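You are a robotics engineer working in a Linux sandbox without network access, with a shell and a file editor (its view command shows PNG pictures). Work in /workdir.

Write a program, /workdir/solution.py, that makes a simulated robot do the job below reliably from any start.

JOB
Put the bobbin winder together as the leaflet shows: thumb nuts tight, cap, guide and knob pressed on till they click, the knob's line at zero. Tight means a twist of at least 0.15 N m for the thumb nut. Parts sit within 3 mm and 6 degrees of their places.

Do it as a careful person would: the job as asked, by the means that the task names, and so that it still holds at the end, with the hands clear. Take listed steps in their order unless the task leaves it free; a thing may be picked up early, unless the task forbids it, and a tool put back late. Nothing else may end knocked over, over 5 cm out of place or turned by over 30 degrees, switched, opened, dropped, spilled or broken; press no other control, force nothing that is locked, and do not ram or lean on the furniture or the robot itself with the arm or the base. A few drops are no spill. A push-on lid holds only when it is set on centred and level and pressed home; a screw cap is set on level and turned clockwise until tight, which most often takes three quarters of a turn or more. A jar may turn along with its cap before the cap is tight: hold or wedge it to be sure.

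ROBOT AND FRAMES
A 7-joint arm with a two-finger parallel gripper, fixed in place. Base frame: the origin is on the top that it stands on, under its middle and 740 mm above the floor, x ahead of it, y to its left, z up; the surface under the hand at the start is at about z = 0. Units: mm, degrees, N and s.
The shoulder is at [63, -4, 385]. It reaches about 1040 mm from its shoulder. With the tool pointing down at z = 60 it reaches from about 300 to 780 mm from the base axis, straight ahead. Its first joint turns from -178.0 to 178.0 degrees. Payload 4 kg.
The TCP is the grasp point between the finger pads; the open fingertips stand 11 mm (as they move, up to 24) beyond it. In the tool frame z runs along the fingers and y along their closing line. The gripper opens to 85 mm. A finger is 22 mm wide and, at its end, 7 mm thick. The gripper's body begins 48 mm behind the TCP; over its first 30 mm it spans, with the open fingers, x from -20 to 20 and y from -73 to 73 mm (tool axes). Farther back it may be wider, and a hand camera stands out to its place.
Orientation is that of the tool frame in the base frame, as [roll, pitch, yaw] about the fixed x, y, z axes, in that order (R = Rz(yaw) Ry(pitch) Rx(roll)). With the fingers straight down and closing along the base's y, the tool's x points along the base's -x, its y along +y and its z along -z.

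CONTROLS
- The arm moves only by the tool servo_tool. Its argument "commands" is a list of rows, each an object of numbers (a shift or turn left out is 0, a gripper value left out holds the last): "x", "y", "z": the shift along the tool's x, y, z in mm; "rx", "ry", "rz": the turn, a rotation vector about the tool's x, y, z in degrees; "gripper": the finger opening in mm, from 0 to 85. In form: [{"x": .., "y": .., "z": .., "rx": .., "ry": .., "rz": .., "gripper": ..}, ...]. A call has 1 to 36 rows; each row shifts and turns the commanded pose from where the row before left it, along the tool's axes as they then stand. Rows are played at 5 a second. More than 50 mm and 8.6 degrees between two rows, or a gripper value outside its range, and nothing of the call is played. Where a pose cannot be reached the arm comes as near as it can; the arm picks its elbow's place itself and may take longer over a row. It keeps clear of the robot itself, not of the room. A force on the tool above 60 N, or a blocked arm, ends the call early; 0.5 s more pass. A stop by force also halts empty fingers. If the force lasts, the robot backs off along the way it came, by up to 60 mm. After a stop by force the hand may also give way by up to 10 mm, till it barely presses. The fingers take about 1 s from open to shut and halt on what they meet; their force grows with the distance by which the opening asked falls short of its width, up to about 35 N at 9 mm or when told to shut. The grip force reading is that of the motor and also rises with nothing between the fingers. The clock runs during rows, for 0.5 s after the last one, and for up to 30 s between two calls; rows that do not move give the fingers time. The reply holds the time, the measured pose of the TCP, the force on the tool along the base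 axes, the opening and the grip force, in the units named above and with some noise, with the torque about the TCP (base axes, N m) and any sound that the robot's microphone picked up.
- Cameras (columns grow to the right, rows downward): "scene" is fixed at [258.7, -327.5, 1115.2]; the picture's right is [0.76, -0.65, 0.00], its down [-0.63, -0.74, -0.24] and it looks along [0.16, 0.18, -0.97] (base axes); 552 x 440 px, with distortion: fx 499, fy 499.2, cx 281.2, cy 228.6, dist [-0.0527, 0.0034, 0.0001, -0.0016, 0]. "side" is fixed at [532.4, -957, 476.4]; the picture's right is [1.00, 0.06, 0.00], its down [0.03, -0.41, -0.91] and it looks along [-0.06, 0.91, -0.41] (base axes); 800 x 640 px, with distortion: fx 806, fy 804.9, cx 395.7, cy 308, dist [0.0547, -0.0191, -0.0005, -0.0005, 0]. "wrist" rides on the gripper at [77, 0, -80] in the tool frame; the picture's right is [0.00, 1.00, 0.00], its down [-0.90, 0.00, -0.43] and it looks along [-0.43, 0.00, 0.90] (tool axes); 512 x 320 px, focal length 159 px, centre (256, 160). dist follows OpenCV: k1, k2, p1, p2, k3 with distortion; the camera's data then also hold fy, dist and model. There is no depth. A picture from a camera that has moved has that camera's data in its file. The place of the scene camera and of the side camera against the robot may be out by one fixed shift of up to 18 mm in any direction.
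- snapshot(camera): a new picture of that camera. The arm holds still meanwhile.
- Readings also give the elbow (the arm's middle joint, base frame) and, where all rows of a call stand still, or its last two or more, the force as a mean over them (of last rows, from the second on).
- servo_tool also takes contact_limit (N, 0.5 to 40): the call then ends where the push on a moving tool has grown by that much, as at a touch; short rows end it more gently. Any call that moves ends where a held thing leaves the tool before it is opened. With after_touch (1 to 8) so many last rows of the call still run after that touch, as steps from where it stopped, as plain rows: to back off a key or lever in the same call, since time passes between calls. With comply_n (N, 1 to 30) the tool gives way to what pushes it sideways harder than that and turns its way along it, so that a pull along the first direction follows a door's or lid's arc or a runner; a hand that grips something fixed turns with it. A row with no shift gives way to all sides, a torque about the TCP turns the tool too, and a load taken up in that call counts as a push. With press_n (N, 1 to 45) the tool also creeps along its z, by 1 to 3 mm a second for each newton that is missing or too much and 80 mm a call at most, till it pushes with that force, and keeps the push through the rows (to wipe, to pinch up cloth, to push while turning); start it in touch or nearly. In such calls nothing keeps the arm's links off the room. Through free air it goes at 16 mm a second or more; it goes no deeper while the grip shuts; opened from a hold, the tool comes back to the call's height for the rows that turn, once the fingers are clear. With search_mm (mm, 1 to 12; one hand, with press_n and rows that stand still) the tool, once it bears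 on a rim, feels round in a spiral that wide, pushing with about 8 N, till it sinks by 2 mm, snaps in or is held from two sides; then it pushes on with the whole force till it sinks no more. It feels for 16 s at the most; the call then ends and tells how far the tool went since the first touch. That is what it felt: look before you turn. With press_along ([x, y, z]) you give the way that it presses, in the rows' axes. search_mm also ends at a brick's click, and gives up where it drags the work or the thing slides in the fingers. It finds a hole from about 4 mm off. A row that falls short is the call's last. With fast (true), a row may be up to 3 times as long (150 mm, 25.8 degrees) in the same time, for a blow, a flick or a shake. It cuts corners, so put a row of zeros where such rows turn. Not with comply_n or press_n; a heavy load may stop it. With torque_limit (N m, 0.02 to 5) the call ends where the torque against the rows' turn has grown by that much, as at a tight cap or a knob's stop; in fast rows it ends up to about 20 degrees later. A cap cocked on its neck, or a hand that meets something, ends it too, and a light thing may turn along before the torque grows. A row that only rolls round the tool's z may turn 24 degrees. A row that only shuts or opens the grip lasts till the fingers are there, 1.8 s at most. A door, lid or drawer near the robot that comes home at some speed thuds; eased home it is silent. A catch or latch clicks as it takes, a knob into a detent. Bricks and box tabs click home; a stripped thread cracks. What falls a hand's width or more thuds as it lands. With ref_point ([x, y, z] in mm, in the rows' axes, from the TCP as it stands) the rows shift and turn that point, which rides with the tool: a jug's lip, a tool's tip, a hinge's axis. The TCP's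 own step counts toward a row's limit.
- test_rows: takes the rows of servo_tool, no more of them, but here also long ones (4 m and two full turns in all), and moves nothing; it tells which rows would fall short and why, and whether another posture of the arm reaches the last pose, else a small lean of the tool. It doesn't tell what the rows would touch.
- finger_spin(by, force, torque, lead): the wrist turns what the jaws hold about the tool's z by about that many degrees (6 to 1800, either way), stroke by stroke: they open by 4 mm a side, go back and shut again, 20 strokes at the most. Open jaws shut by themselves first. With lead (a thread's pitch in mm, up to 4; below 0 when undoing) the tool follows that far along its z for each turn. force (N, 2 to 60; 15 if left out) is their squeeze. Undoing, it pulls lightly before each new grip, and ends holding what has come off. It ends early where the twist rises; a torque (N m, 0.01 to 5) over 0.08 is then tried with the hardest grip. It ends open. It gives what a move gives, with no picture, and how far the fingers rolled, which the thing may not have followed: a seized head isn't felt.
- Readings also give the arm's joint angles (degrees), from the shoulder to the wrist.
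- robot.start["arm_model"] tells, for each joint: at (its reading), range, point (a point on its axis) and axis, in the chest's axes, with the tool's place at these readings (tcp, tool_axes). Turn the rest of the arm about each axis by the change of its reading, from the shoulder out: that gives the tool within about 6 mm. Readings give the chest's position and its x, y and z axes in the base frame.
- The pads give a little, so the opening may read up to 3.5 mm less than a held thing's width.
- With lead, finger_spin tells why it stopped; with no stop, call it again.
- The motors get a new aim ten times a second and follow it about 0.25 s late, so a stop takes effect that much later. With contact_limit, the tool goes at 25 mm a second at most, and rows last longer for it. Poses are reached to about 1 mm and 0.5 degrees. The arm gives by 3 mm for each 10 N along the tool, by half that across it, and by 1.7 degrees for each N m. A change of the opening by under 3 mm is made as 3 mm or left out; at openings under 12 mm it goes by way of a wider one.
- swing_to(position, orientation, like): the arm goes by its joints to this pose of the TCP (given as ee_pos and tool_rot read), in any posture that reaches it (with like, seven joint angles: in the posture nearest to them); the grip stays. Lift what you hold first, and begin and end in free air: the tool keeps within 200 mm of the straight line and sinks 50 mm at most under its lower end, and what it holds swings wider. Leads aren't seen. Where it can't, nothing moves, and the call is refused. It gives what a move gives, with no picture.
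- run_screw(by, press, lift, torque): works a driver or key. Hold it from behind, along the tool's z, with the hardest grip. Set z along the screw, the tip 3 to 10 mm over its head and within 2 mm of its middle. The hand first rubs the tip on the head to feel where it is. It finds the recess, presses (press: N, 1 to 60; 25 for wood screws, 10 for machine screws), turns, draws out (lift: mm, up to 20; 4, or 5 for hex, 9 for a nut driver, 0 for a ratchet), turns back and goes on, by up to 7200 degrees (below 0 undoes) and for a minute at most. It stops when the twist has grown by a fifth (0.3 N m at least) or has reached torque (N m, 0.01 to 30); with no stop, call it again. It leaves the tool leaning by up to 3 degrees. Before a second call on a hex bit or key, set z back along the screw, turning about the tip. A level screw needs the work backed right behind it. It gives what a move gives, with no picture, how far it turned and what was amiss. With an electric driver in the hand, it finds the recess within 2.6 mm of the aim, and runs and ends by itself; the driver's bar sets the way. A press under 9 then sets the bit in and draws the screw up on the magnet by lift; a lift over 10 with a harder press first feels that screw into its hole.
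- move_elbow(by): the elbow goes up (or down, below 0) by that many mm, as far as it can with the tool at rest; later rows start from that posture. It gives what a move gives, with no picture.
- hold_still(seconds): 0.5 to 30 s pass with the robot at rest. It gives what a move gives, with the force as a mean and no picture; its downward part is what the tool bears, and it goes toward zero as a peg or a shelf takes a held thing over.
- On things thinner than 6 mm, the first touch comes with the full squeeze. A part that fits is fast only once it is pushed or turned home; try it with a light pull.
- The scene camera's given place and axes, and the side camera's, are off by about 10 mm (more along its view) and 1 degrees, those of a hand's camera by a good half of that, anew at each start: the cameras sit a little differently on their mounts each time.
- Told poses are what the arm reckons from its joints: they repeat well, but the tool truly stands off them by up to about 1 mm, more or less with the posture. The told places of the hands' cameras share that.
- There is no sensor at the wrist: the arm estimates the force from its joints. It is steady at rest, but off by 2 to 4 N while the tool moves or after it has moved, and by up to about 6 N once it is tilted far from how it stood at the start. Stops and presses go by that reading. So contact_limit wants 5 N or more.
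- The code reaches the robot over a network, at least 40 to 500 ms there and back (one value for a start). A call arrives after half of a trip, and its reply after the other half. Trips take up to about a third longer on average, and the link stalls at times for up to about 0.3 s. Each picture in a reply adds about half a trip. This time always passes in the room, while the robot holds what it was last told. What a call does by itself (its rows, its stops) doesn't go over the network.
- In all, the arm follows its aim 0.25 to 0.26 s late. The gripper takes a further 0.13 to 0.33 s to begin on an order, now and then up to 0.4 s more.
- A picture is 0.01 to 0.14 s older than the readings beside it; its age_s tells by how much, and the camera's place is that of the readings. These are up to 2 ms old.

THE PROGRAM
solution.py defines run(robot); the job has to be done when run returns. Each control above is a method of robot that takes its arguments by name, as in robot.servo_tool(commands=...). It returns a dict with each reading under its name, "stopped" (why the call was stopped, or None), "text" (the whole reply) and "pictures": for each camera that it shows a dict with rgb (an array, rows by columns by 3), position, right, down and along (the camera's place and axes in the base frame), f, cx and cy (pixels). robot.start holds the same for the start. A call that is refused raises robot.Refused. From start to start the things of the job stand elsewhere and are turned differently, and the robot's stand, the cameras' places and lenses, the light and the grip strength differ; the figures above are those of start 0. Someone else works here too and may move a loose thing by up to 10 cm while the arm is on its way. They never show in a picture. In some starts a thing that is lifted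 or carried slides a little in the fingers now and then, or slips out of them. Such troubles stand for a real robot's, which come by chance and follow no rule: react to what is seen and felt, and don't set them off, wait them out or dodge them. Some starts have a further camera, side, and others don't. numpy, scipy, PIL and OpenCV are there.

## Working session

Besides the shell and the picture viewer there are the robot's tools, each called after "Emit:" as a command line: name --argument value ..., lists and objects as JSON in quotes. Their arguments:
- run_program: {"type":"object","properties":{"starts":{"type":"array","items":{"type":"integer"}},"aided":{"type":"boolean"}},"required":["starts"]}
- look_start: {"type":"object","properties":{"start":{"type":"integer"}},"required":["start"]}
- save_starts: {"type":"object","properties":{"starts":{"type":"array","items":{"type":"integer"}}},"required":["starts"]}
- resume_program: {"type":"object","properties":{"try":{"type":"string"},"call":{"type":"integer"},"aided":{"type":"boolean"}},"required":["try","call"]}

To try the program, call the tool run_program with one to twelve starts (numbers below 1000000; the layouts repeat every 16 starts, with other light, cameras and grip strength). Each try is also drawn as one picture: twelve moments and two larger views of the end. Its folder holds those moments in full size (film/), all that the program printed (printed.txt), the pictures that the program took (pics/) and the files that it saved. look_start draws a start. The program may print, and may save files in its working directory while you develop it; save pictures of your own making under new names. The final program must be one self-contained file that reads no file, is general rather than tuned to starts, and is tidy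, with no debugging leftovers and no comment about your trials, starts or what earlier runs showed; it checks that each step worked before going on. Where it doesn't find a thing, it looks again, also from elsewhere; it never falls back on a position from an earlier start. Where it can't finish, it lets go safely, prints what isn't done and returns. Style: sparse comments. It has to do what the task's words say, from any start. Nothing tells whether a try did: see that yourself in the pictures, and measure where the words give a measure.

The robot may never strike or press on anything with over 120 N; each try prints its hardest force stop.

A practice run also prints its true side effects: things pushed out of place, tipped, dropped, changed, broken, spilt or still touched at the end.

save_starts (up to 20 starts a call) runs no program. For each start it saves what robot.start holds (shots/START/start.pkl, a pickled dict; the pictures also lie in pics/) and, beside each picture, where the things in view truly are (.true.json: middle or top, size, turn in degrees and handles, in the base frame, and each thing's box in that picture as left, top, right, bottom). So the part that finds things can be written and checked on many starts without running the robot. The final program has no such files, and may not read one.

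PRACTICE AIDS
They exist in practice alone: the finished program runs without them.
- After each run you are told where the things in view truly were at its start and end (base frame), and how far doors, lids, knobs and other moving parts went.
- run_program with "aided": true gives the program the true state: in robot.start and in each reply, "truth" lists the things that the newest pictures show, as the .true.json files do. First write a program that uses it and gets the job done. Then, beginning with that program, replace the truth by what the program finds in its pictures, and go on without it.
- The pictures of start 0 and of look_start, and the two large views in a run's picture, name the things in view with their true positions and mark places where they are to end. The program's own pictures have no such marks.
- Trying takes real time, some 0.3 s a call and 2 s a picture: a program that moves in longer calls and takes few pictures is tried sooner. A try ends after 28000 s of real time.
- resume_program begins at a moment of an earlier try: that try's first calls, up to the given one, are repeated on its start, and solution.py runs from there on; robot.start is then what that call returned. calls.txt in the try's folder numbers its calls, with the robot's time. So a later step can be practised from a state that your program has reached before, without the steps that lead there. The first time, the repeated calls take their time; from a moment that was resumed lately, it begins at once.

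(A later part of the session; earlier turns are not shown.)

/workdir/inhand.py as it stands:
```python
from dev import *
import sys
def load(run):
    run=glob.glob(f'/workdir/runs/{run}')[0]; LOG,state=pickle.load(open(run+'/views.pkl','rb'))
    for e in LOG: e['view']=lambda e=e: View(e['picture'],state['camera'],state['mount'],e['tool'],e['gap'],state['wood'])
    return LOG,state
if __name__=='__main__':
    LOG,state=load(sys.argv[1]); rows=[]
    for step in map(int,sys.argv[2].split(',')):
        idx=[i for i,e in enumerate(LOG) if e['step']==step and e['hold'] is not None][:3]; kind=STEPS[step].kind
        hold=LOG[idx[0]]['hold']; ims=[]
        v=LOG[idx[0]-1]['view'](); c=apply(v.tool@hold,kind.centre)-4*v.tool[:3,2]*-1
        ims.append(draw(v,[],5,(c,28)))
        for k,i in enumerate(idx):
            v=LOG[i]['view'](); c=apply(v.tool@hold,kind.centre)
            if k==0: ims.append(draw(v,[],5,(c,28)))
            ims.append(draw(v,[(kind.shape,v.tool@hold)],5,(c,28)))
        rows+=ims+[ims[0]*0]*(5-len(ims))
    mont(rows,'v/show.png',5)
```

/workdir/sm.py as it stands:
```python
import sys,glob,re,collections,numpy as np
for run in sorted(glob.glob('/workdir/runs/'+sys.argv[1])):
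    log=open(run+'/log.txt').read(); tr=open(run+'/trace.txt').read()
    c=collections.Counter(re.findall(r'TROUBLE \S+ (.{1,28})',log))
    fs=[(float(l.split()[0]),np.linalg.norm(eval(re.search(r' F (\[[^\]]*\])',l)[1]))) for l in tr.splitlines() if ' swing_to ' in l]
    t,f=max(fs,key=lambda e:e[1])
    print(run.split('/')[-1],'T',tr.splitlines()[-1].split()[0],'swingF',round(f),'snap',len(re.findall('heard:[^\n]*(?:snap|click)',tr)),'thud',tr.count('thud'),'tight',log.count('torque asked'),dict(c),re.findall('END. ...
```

Emit:
run_program --starts '[132,133,134,135,136,137,138,139]'

```text
start 132: the program ran to its end; ended at 2351 s after 1075 calls; force stops 0; side effects: none; picture: runs/041_start132/film.png
truly, at the start (base frame, mm): winder housing middle [431.0, -92.0, 58.0], turned -45.0 degrees; tension base middle [249.0, 28.0, 5.0], turned -46.0 degrees; felt washer middle [303.0, 223.0, 26.0], turned -47.0 degrees; tension disc middle [262.0, 267.0, 26.0], turned -47.0 degrees; tension disc middle [344.0, 179.0, 26.0], turned -47.0 degrees; felt washer middle [385.0, 135.0, 26.0], turned -47.0 degrees; tension spring middle [484.0, 36.0, 8.0], turned 140.0 degrees; stop lever middle [409.0, -305.0, 5.0], turned -78.0 degrees; drive collar middle [658.0, -342.0, 5.0], turned -153.0 degrees; empty bobbin middle [588.0, -174.0, 6.0], turned -18.0 degrees; felt pad middle [381.0, 319.0, 5.0], turned -95.0 degrees; cone holder middle [263.0, -151.0, 21.0], turned 42.0 degrees; quilting thread cone middle [175.0, 379.0, 50.0], turned -75.0 degrees; square mast middle [228.0, 303.0, 89.0], turned -47.0 degrees; eyelet bar middle [802.0, -225.0, 14.0], turned -123.0 degrees; thumb nut middle [171.0, -13.0, 7.0], turned -113.0 degrees
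truly, at the end (base frame, mm): winder housing middle [431.0, -92.0, 58.0], turned -45.0 degrees; tension base middle [410.0, -122.0, 59.0], turned -90.0 degrees; felt washer middle [411.0, -122.0, 74.0], turned -105.0 degrees; tension disc middle [411.0, -123.0, 71.0], turned -59.0 degrees; tension disc middle [411.0, -123.0, 68.0], turned -89.0 degrees; felt washer middle [410.0, -123.0, 65.0], turned -90.0 degrees; tension spring middle [411.0, -122.0, 84.0], turned 89.0 degrees; stop lever middle [513.0, -152.0, 69.0], turned -135.0 degrees; drive collar middle [470.0, -185.0, 59.0], turned -122.0 degrees; empty bobbin middle [470.0, -185.0, 69.0], turned 27.0 degrees; felt pad middle [389.0, -3.0, 59.0], turned -152.0 degrees; cone holder middle [389.0, -4.0, 84.0], turned -150.0 degrees; quilting thread cone middle [389.0, -4.0, 113.0], turned -61.0 degrees; square mast middle [435.0, -50.0, 129.0], turned 135.0 degrees; eyelet bar middle [434.0, -50.0, 198.0], turned -45.0 degrees; thumb nut middle [411.0, -123.0, 99.0], turned 163.0 degrees
left 0 cpu 100

start 133: the program ran to its end; ended at 1648 s after 809 calls; force stops 0; side effects: none; picture: runs/041_start133/film.png
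truly, at the start (base frame, mm): winder housing middle [486.0, -62.0, 58.0], turned 124.0 degrees; tension base middle [426.0, 157.0, 5.0], turned 66.0 degrees; felt washer middle [269.0, 282.0, 26.0], turned -44.0 degrees; tension disc middle [226.0, 323.0, 26.0], turned -44.0 degrees; tension disc middle [313.0, 241.0, 26.0], turned -44.0 degrees; felt washer middle [356.0, 199.0, 26.0], turned -44.0 degrees; tension spring middle [383.0, 279.0, 8.0], turned 18.0 degrees; stop lever middle [509.0, -380.0, 5.0], turned 86.0 degrees; drive collar middle [599.0, 20.0, 5.0], turned -77.0 degrees; empty bobbin middle [374.0, -335.0, 6.0], turned -115.0 degrees; felt pad middle [323.0, 97.0, 5.0], turned 55.0 degrees; cone holder middle [232.0, 219.0, 21.0], turned -173.0 degrees; quilting thread cone middle [25.0, 325.0, 50.0], turned 19.0 degrees; square mast middle [189.0, 358.0, 89.0], turned -44.0 degrees; eyelet bar middle [727.0, -199.0, 14.0], turned 109.0 degrees; thumb nut middle [178.0, 74.0, 7.0], turned -49.0 degrees
truly, at the end (base frame, mm): winder housing middle [486.0, -62.0, 58.0], turned 124.0 degrees; tension base middle [511.0, -36.0, 59.0], turned 41.0 degrees; felt washer middle [511.0, -35.0, 74.0], turned -102.0 degrees; tension disc middle [512.0, -36.0, 71.0], turned -57.0 degrees; tension disc middle [511.0, -36.0, 68.0], turned -86.0 degrees; felt washer middle [511.0, -36.0, 65.0], turned -71.0 degrees; tension spring middle [512.0, -36.0, 84.0], turned -24.0 degrees; stop lever middle [417.0, 12.0, 69.0], turned 33.0 degrees; drive collar middle [466.0, 37.0, 59.0], turned -58.0 degrees; empty bobbin middle [465.0, 37.0, 70.0], turned 84.0 degrees; felt pad middle [510.0, -157.0, 59.0], turned 10.0 degrees; cone holder middle [510.0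, -156.0, 84.0], turned 114.0 degrees; quilting thread cone middle [511.0, -156.0, 113.0], turned 67.0 degrees; square mast middle [474.0, -103.0, 129.0], turned -146.0 degrees; eyelet bar middle [474.0, -102.0, 198.0], turned 123.0 degrees; thumb nut middle [511.0, -36.0, 99.0], turned 63.0 degrees
left 0 cpu 75

start 134: the program ran to its end; ended at 2303 s after 1052 calls; force stops 0; side effects: none; picture: runs/041_start134/film.png
truly, at the start (base frame, mm): winder housing middle [613.0, -88.0, 58.0], turned 127.0 degrees; tension base middle [324.0, 316.0, 5.0], turned -138.0 degrees; felt washer middle [286.0, 258.0, 26.0], turned -45.0 degrees; tension disc middle [244.0, 301.0, 26.0], turned -45.0 degrees; tension disc middle [329.0, 216.0, 26.0], turned -45.0 degrees; felt washer middle [371.0, 173.0, 26.0], turned -45.0 degrees; tension spring middle [137.0, 257.0, 8.0], turned -86.0 degrees; stop lever middle [422.0, -332.0, 5.0], turned -80.0 degrees; drive collar middle [536.0, 91.0, 5.0], turned -37.0 degrees; empty bobbin middle [440.0, -270.0, 6.0], turned -113.0 degrees; felt pad middle [372.0, 67.0, 5.0], turned -143.0 degrees; cone holder middle [203.0, 5.0, 21.0], turned -163.0 degrees; quilting thread cone middle [63.0, 284.0, 50.0], turned 76.0 degrees; square mast middle [209.0, 336.0, 89.0], turned -45.0 degrees; eyelet bar middle [699.0, -437.0, 14.0], turned -121.0 degrees; thumb nut middle [290.0, 22.0, 7.0], turned 59.0 degrees
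truly, at the end (base frame, mm): winder housing middle [613.0, -88.0, 58.0], turned 127.0 degrees; tension base middle [638.0, -60.0, 59.0], turned -86.0 degrees; felt washer middle [637.0, -60.0, 74.0], turned 127.0 degrees; tension disc middle [637.0, -60.0, 71.0], turned -54.0 degrees; tension disc middle [637.0, -60.0, 68.0], turned -99.0 degrees; felt washer middle [637.0, -60.0, 65.0], turned -84.0 degrees; tension spring middle [637.0, -60.0, 84.0], turned -169.0 degrees; stop lever middle [541.0, -17.0, 69.0], turned 36.0 degrees; drive collar middle [588.0, 10.0, 59.0], turned -30.0 degrees; empty bobbin middle [587.0, 10.0, 70.0], turned -136.0 degrees; felt pad middle [643.0, -181.0, 59.0], turned -165.0 degrees; cone holder middle [643.0, -181.0, 84.0], turned -81.0 degrees; quilting thread cone middle [642.0, -181.0, 113.0], turned -175.0 degrees; square mast middle [604.0, -128.0, 129.0], turned -53.0 degrees; eyelet bar middle [604.0, -129.0, 198.0], turned -54.0 degrees; thumb nut middle [524.0, -29.0, 81.0], turned -116.0 degrees
left 0 cpu 63

start 135: the program ran to its end; ended at 1845 s after 871 calls; force stops 0; side effects: none; picture: runs/041_start135/film.png
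truly, at the start (base frame, mm): winder housing middle [444.0, 320.0, 58.0], turned -92.0 degrees; tension base middle [558.0, 326.0, 5.0], turned -63.0 degrees; felt washer middle [764.0, 120.0, 26.0], turned -177.0 degrees; tension disc middle [823.0, 123.0, 26.0], turned -177.0 degrees; tension disc middle [704.0, 117.0, 26.0], turned -177.0 degrees; felt washer middle [644.0, 114.0, 26.0], turned -177.0 degrees; tension spring middle [687.0, 25.0, 8.0], turned -47.0 degrees; stop lever middle [2.0, 260.0, 5.0], turned 180.0 degrees; drive collar middle [322.0, 245.0, 5.0], turned 95.0 degrees; empty bobbin middle [283.0, 379.0, 6.0], turned -76.0 degrees; felt pad middle [506.0, 75.0, 5.0], turned -88.0 degrees; cone holder middle [821.0, 328.0, 21.0], turned -102.0 degrees; quilting thread cone middle [608.0, 226.0, 50.0], turned 15.0 degrees; square mast middle [873.0, 126.0, 89.0], turned -177.0 degrees; eyelet bar middle [233.0, 145.0, 14.0], turned -135.0 degrees; thumb nut middle [679.0, 265.0, 7.0], turned 179.0 degrees
truly, at the end (base frame, mm): winder housing middle [444.0, 320.0, 58.0], turned -92.0 degrees; tension base middle [407.0, 313.0, 59.0], turned -6.0 degrees; felt washer middle [407.0, 314.0, 74.0], turned -19.0 degrees; tension disc middle [407.0, 314.0, 71.0], turned 71.0 degrees; tension disc middle [408.0, 313.0, 68.0], turned 146.0 degrees; felt washer middle [408.0, 313.0, 65.0], turned -108.0 degrees; tension spring middle [408.0, 313.0, 84.0], turned -140.0 degrees; stop lever middle [456.0, 219.0, 69.0], turned 178.0 degrees; drive collar middle [402.0, 228.0, 59.0], turned 121.0 degrees; empty bobbin middle [402.0, 227.0, 70.0], turned 138.0 degrees; felt pad middle [479.0, 410.0, 59.0], turned -128.0 degrees; cone holder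 middle [479.0, 410.0, 84.0], turned 30.0 degrees; quilting thread cone middle [480.0, 410.0, 113.0], turned 72.0 degrees; square mast middle [477.0, 346.0, 129.0], turned 87.0 degrees; eyelet bar middle [477.0, 346.0, 198.0], turned -93.0 degrees; thumb nut middle [476.0, 218.0, 81.0], turned -160.0 degrees
left 0 cpu 65

start 136: the program ran to its end; ended at 1544 s after 790 calls; force stops 0; side effects: none; picture: runs/041_start136/film.png
truly, at the start (base frame, mm): winder housing middle [496.0, -124.0, 58.0], turned 46.0 degrees; tension base middle [255.0, -204.0, 5.0], turned 118.0 degrees; felt washer middle [286.0, 187.0, 26.0], turned -45.0 degrees; tension disc middle [244.0, 230.0, 26.0], turned -45.0 degrees; tension disc middle [329.0, 145.0, 26.0], turned -45.0 degrees; felt washer middle [371.0, 103.0, 26.0], turned -45.0 degrees; tension spring middle [438.0, 3.0, 8.0], turned -111.0 degrees; stop lever middle [391.0, -29.0, 5.0], turned 126.0 degrees; drive collar middle [592.0, -351.0, 5.0], turned -156.0 degrees; empty bobbin middle [319.0, -345.0, 6.0], turned -88.0 degrees; felt pad middle [191.0, -61.0, 5.0], turned 84.0 degrees; cone holder middle [506.0, 38.0, 21.0], turned -74.0 degrees; quilting thread cone middle [329.0, 405.0, 50.0], turned -79.0 degrees; square mast middle [208.0, 265.0, 89.0], turned -45.0 degrees; eyelet bar middle [808.0, -201.0, 14.0], turned 161.0 degrees; thumb nut middle [202.0, 105.0, 7.0], turned 137.0 degrees
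truly, at the end (base frame, mm): winder housing middle [496.0, -124.0, 58.0], turned 46.0 degrees; tension base middle [527.0, -144.0, 59.0], turned 149.0 degrees; felt washer middle [527.0, -143.0, 74.0], turned -104.0 degrees; tension disc middle [527.0, -144.0, 71.0], turned -60.0 degrees; tension disc middle [527.0, -144.0, 68.0], turned -90.0 degrees; felt washer middle [527.0, -144.0, 65.0], turned -75.0 degrees; tension spring middle [527.0, -144.0, 84.0], turned -81.0 degrees; stop lever middle [554.0, -41.0, 69.0], turned -44.0 degrees; drive collar middle [588.0, -84.0, 59.0], turned 159.0 degrees; empty bobbin middle [589.0, -83.0, 70.0], turned -57.0 degrees; felt pad middle [409.0, -167.0, 59.0], turned 84.0 degrees; cone holder middle [409.0, -168.0, 84.0], turned 31.0 degrees; quilting thread cone middle [409.0, -168.0, 113.0], turned 116.0 degrees; square mast middle [454.0, -121.0, 129.0], turned -134.0 degrees; eyelet bar middle [454.0, -121.0, 198.0], turned 46.0 degrees; thumb nut middle [540.0, -27.0, 81.0], turned 89.0 degrees
left 0 cpu 48

start 137: the program ran to its end; ended at 2018 s after 1027 calls; force stops 0; side effects: none; picture: runs/041_start137/film.png
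truly, at the start (base frame, mm): winder housing middle [414.0, -39.0, 58.0], turned -45.0 degrees; tension base middle [513.0, 45.0, 5.0], turned 130.0 degrees; felt washer middle [289.0, 266.0, 26.0], turned -46.0 degrees; tension disc middle [247.0, 309.0, 26.0], turned -46.0 degrees; tension disc middle [331.0, 223.0, 26.0], turned -46.0 degrees; felt washer middle [373.0, 180.0, 26.0], turned -46.0 degrees; tension spring middle [224.0, -106.0, 8.0], turned 36.0 degrees; stop lever middle [308.0, -172.0, 5.0], turned 160.0 degrees; drive collar middle [603.0, -50.0, 5.0], turned 133.0 degrees; empty bobbin middle [499.0, -198.0, 6.0], turned -128.0 degrees; felt pad middle [397.0, 302.0, 5.0], turned 148.0 degrees; cone holder middle [286.0, 114.0, 21.0], turned -157.0 degrees; quilting thread cone middle [173.0, 255.0, 50.0], turned -21.0 degrees; square mast middle [213.0, 345.0, 89.0], turned -46.0 degrees; eyelet bar middle [769.0, -310.0, 14.0], turned 66.0 degrees; thumb nut middle [201.0, -47.0, 7.0], turned -170.0 degrees
truly, at the end (base frame, mm): winder housing middle [414.0, -39.0, 58.0], turned -45.0 degrees; tension base middle [394.0, -70.0, 59.0], turned 116.0 degrees; felt washer middle [394.0, -70.0, 74.0], turned -129.0 degrees; tension disc middle [394.0, -70.0, 71.0], turned -61.0 degrees; tension disc middle [394.0, -71.0, 68.0], turned -105.0 degrees; felt washer middle [394.0, -70.0, 65.0], turned -90.0 degrees; tension spring middle [394.0, -70.0, 84.0], turned 51.0 degrees; stop lever middle [496.0, -98.0, 69.0], turned -135.0 degrees; drive collar middle [453.0, -132.0, 59.0], turned -2.0 degrees; empty bobbin middle [454.0, -132.0, 70.0], turned 112.0 degrees; felt pad middle [372.0, 49.0, 59.0], turned 86.0 degrees; cone holder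 middle [371.0, 50.0, 84.0], turned -172.0 degrees; quilting thread cone middle [372.0, 50.0, 113.0], turned -62.0 degrees; square mast middle [417.0, 3.0, 129.0], turned -45.0 degrees; eyelet bar middle [417.0, 3.0, 198.0], turned -45.0 degrees; thumb nut middle [510.0, -84.0, 81.0], turned -8.0 degrees
left 0 cpu 99

start 138: the program ran to its end; ended at 1611 s after 806 calls; force stops 0; side effects: none; picture: runs/041_start138/film.png
truly, at the start (base frame, mm): winder housing middle [268.0, -164.0, 58.0], turned -92.0 degrees; tension base middle [131.0, -251.0, 5.0], turned -113.0 degrees; felt washer middle [430.0, 202.0, 26.0], turned -84.0 degrees; tension disc middle [424.0, 262.0, 26.0], turned -84.0 degrees; tension disc middle [435.0, 143.0, 26.0], turned -84.0 degrees; felt washer middle [441.0, 83.0, 26.0], turned -84.0 degrees; tension spring middle [132.0, -58.0, 8.0], turned -53.0 degrees; stop lever middle [87.0, -174.0, 5.0], turned 76.0 degrees; drive collar middle [425.0, -30.0, 5.0], turned -62.0 degrees; empty bobbin middle [273.0, -399.0, 6.0], turned -135.0 degrees; felt pad middle [225.0, 64.0, 5.0], turned 148.0 degrees; cone holder middle [351.0, 18.0, 21.0], turned -178.0 degrees; quilting thread cone middle [222.0, 242.0, 50.0], turned -74.0 degrees; square mast middle [419.0, 312.0, 89.0], turned -84.0 degrees; eyelet bar middle [404.0, -200.0, 14.0], turned -80.0 degrees; thumb nut middle [348.0, 254.0, 7.0], turned 94.0 degrees
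truly, at the end (base frame, mm): winder housing middle [268.0, -164.0, 58.0], turned -92.0 degrees; tension base middle [232.0, -170.0, 59.0], turned -78.0 degrees; felt washer middle [231.0, -171.0, 74.0], turned -152.0 degrees; tension disc middle [232.0, -171.0, 71.0], turned -92.0 degrees; tension disc middle [232.0, -171.0, 68.0], turned -152.0 degrees; felt washer middle [232.0, -170.0, 65.0], turned -138.0 degrees; tension spring middle [232.0, -171.0, 84.0], turned 170.0 degrees; stop lever middle [279.0, -264.0, 69.0], turned 178.0 degrees; drive collar middle [226.0, -256.0, 59.0], turned -95.0 degrees; empty bobbin middle [226.0, -256.0, 70.0], turned -137.0 degrees; felt pad middle [303.0, -73.0, 59.0], turned 118.0 degrees; cone holder middle [304.0, -74.0, 84.0], turned 165.0 degrees; quilting thread cone middle [303.0, -74.0, 113.0], turned -152.0 degrees; square mast middle [301.0, -138.0, 129.0], turned 87.0 degrees; eyelet bar middle [301.0, -139.0, 198.0], turned -93.0 degrees; thumb nut middle [231.0, -170.0, 99.0], turned 165.0 degrees
left 0 cpu 54

start 139: the program ran to its end; ended at 1761 s after 846 calls; force stops 0; side effects: none; picture: runs/041_start139/film.png
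truly, at the start (base frame, mm): winder housing middle [451.0, 55.0, 58.0], turned -59.0 degrees; tension base middle [268.0, 140.0, 5.0], turned 76.0 degrees; felt washer middle [232.0, 299.0, 26.0], turned -48.0 degrees; tension disc middle [192.0, 344.0, 26.0], turned -48.0 degrees; tension disc middle [272.0, 255.0, 26.0], turned -48.0 degrees; felt washer middle [312.0, 210.0, 26.0], turned -48.0 degrees; tension spring middle [10.0, 436.0, 8.0], turned 128.0 degrees; stop lever middle [336.0, -148.0, 5.0], turned -175.0 degrees; drive collar middle [571.0, -245.0, 5.0], turned 4.0 degrees; empty bobbin middle [413.0, -206.0, 6.0], turned 35.0 degrees; felt pad middle [166.0, -85.0, 5.0], turned 150.0 degrees; cone holder middle [297.0, 344.0, 21.0], turned -139.0 degrees; quilting thread cone middle [7.0, 269.0, 50.0], turned -23.0 degrees; square mast middle [158.0, 381.0, 89.0], turned -48.0 degrees; eyelet bar middle [710.0, -42.0, 14.0], turned -12.0 degrees; thumb nut middle [158.0, 223.0, 7.0], turned -20.0 degrees
truly, at the end (base frame, mm): winder housing middle [451.0, 55.0, 58.0], turned -59.0 degrees; tension base middle [424.0, 29.0, 59.0], turned 47.0 degrees; felt washer middle [424.0, 29.0, 74.0], turned -105.0 degrees; tension disc middle [424.0, 29.0, 71.0], turned -44.0 degrees; tension disc middle [424.0, 29.0, 68.0], turned -104.0 degrees; felt washer middle [424.0, 29.0, 65.0], turned -89.0 degrees; tension spring middle [425.0, 30.0, 84.0], turned 77.0 degrees; stop lever middle [516.0, -22.0, 69.0], turned -149.0 degrees; drive collar middle [467.0, -45.0, 59.0], turned 35.0 degrees; empty bobbin middle [467.0, -45.0, 70.0], turned 51.0 degrees; felt pad middle [431.0, 150.0, 59.0], turned -164.0 degrees; cone holder middle [430.0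, 150.0, 84.0], turned -33.0 degrees; quilting thread cone middle [429.0, 151.0, 113.0], turned 53.0 degrees; square mast middle [464.0, 95.0, 129.0], turned 121.0 degrees; eyelet bar middle [464.0, 95.0, 198.0], turned -59.0 degrees; thumb nut middle [424.0, 29.0, 99.0], turned -116.0 degrees
left 0 cpu 69
```

```bash
cd /workdir; python sm.py '041_*'; OMP_NUM_THREADS=1 timeout 500 python kn.py '041_*' | cut -c1-90
```

```text
041_start132 T 2350.8 swingF 5 snap 3 thud 1 tight 2 {'the part slipped out of the ': 3, 'the part has moved': 1} []
041_start133 T 1648.0 swingF 3 snap 3 thud 0 tight 2 {'the part has moved': 1} []
041_start134 T 2302.6 swingF 3 snap 3 thud 2 tight 2 {'the part slipped out of the ': 3, 'the part is not between the ': 1} []
041_start135 T 1844.9 swingF 6 snap 3 thud 0 tight 2 {'the part has moved': 1} []
041_start136 T 1543.9 swingF 4 snap 3 thud 0 tight 2 {} []
041_start137 T 2018.0 swingF 4 snap 3 thud 0 tight 2 {'it is not where it was seen': 1, 'the part slipped out of the ': 2} []
041_start138 T 1611.3 swingF 5 snap 3 thud 0 tight 2 {'the part has moved': 1} []
041_start139 T 1761.4 swingF 4 snap 3 thud 0 tight 2 {'the part has moved': 1, 'the part lies the other way ': 1} []
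041_start132 line 0.5@0.4 0.8@0.7 0.7@0.8 0.1@1.1 2.2@1.2 0.8@1.3 clicks 3 tight 2
041_start133 line 0.4@0.7 0.7@1.0 -0.7@0.8 0.6@1.2 0.0@1.0 -0.3@1.1 clicks 3 tight 2
041_start134 line -0.0@0.7 0.5@0.8 1.0@1.0 0.2@1.1 1.4@1.2 1.0@1.3 clicks 3 tight 2
041_start135 line 0.2@0.9 0.7@0.8 0.4@0.8 0.4@1.1 0.8@1.3 0.9@1.3 clicks 3 tight 2
041_start136 line 0.0@0.8 0.6@0.7 -0.3@0.8 0.0@0.8 -0.6@1.1 0.4@1.2 clicks 3 tight 2
041_start137 line -0.3@1.1 0.6@1.2 -0.7@1.0 0.8@1.0 -1.5@1.4 -0.1@1.5 clicks 3 tight 2
041_start138 line 0.5@0.9 -0.5@1.0 -4.2@1.5 0.0@1.7 -1.2@1.8 3.2@1.6 clicks 3 tight 2
041_start139 line 0.5@0.8 -0.7@1.2 0.7@1.2 0.4@1.2 0.2@1.3 -1.7@1.3 clicks 3 tight 2
```

```bash
cd /workdir; for s in 132 134 137; do echo == $s; grep -v "^   \(track\|measure\|near\|review\|tick\|on pin\|down\|spun\|press\|felt\|leaning\)" runs/041_start$s/log.txt | tail -n +15 | cut -c1-110 | grep -B2 -A4 "slipped\|not between" | grep -v "^--"; done
```

```text
== 132
   enter 0.0  -6.3 off [ 0.7 -0.2] F [0.8, -1.0, -0.4]
spring t 441.4 nothing [483.  35.   8.] lean 0.0 tilt 10.0 cost 0.1 
   TROUBLE 472.7 the part slipped out of the fingers
   new guide 0.68 [408. 185.   7.] 90.0
   settled 0.46 (array([410., 178.,  10.]), np.float64(90.0))  3
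spring t 496.7 nothing [410. 178.  10.] lean 90.0 tilt 20.0 cost 1.0 stage
   settled 0.64 (array([305., 479.,   9.]), np.float64(90.0))  3
   enter 0.0  -6.3 off [ 0.4 -0.1] F [0.8, -3.5, -1.2]
holder t 1769.3 nothing [ 263. -152.   20.] lean 0.0 tilt -20.0 cost 0.4 
   TROUBLE 1791.5 the part slipped out of the fingers
   new holder 0.57 [ 285. -126.   12.] 94.0
   settled 0.67 (array([ 285., -126.,   12.]), np.float64(94.0))  3
holder t 1815.5 nothing [ 285. -126.   12.] lean 94.0 tilt 20.0 cost 1.0 stage
   settled 0.66 (array([ 359., -360.,   12.]), np.float64(94.0))  3
   enter 0.0  -6.1 off [0.1 0. ] F [0.2, -1.6, -3.5]
bar t 2056.2 nothing [ 803. -226.   13.] lean 0.0 tilt 20.0 cost 2.6 stage
   TROUBLE 2104.3 the part slipped out of the fingers
   new bar 0.5 [ 332. -262.   13.] 180.0
   settled 0.63 (array([ 333., -263.,   13.]), np.float64(180.0))  3
bar t 2134.5 nothing [ 333. -263.   13.] lean 180.0 tilt -35.0 cost 1.6 stage
   settled 0.63 (array([ 599., -300.,   11.]), np.float64(90.0))  3
== 134
   enter 0.0  -6.1 off [ 0.1 -0.6] F [-1.4, -0.2, -0.1]
washer t 418.4 rack [285. 258.  25.] lean 0.0 tilt -10.0 cost 0.2 
   TROUBLE 447.5 the part slipped out of the fingers
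   new washer 0.93 [335. 307.   1.] 0.0
   settled 0.88 (array([335., 307.,   1.]), np.float64(0.0))  3
washer t 480.2 nothing [335. 307.   1.] lean 0.0 tilt 35.0 cost 0.6 
   enter 0.0  -6.6 off [-0.1  0. ] F [-1.1, 0.4, 0.8]
spring t 550.4 nothing [138. 257.   8.] lean 0.0 tilt 40.0 cost 0.8 
   refused [  8.  59. -31. 119.  -4.  36. 136.] [ -5.  14.   0. 128. -43.  -3.  40.] 2
   TROUBLE 588.0 the part slipped out of the fingers
   new spring 0.81 [426. -22.   8.] 0.0
   settled 0.82 (array([427., -22.,   8.]), np.float64(0.0))  3
spring t 629.0 nothing [427. -22.   8.] lean 0.0 tilt -10.0 cost 0.2 
   enter 0.0  -6.8 off [-0.3  0.2] F [0.1, -0.2, -0.2]
nut t 677.9 nothing [291.  22.   9.] lean 0.0 tilt -20.0 cost 0.6 
   TROUBLE 703.3 the part slipped out of the fingers
   new nut 0.78 [415.  31.   9.] 0.0
nut t 711.5 nothing [ 712. -306.    9.] lean 0.0 tilt 10.0 cost 0.1 
   new pad 0.32 [ 723. -402.   27.] 90.0
   enter 0.0 BLOCKED -5.9 off [-0.1 -0.3] F [0.0, -0.3, 0.9]
   settled 0.68 (array([412.,  31.,   5.]), np.float64(180.0))  3
nut t 1206.9 nothing [412.  31.   5.] lean 180.0 tilt -35.0 cost 0.7 stage
   TROUBLE 1225.8 the part is not between the fingers
nut t 1230.9 nothing [412.  32.   5.] lean 180.0 tilt 45.0 cost 0.8 stage
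   new guide 0.39 [400.  24.   7.] 90.0
   settled 0.6 (array([404.,  27.,   5.]), np.float64(175.0))  3
nut t 1263.2 nothing [404.  27.   5.] lean 175.0 tilt -35.0 cost 2.1 stage
== 137
   enter 0.0  -6.4 off [-0.4 -0. ] F [-1.9, 0.1, 0.1]
cone t 1718.6 nothing [173. 255.  45.] lean 0.0 tilt 10.0 cost 0.4 
   TROUBLE 1739.6 the part slipped out of the fingers
   new cone 0.85 [174. 259.  45.] 0.0
   settled 0.79 (array([174., 259.,  45.]), np.float64(0.0))  3
cone t 1765.7 nothing [174. 259.  45.] lean 0.0 tilt -10.0 cost 0.5 
   enter 0.0  -5.5 off [-0.2 -0.3] F [-0.8, 0.1, -0.7]
   enter 0.0  -5.7 off [-0.9 -0.6] F [-1.5, 0.0, -1.3]
bar t 1849.7 nothing [ 769. -310.   13.] lean 0.0 tilt 0.0 cost 3.3 stage
   TROUBLE 1878.8 the part slipped out of the fingers
   new bar 0.47 [ 433. -307.   11.] 90.0
   settled 0.62 (array([ 434., -307.,   11.]), np.float64(90.0))  3
bar t 1900.9 nothing [ 434. -307.   11.] lean 90.0 tilt 45.0 cost 0.8 stage
   settled 0.68 (array([ 388., -330.,   13.]), np.float64(0.0))  3
```

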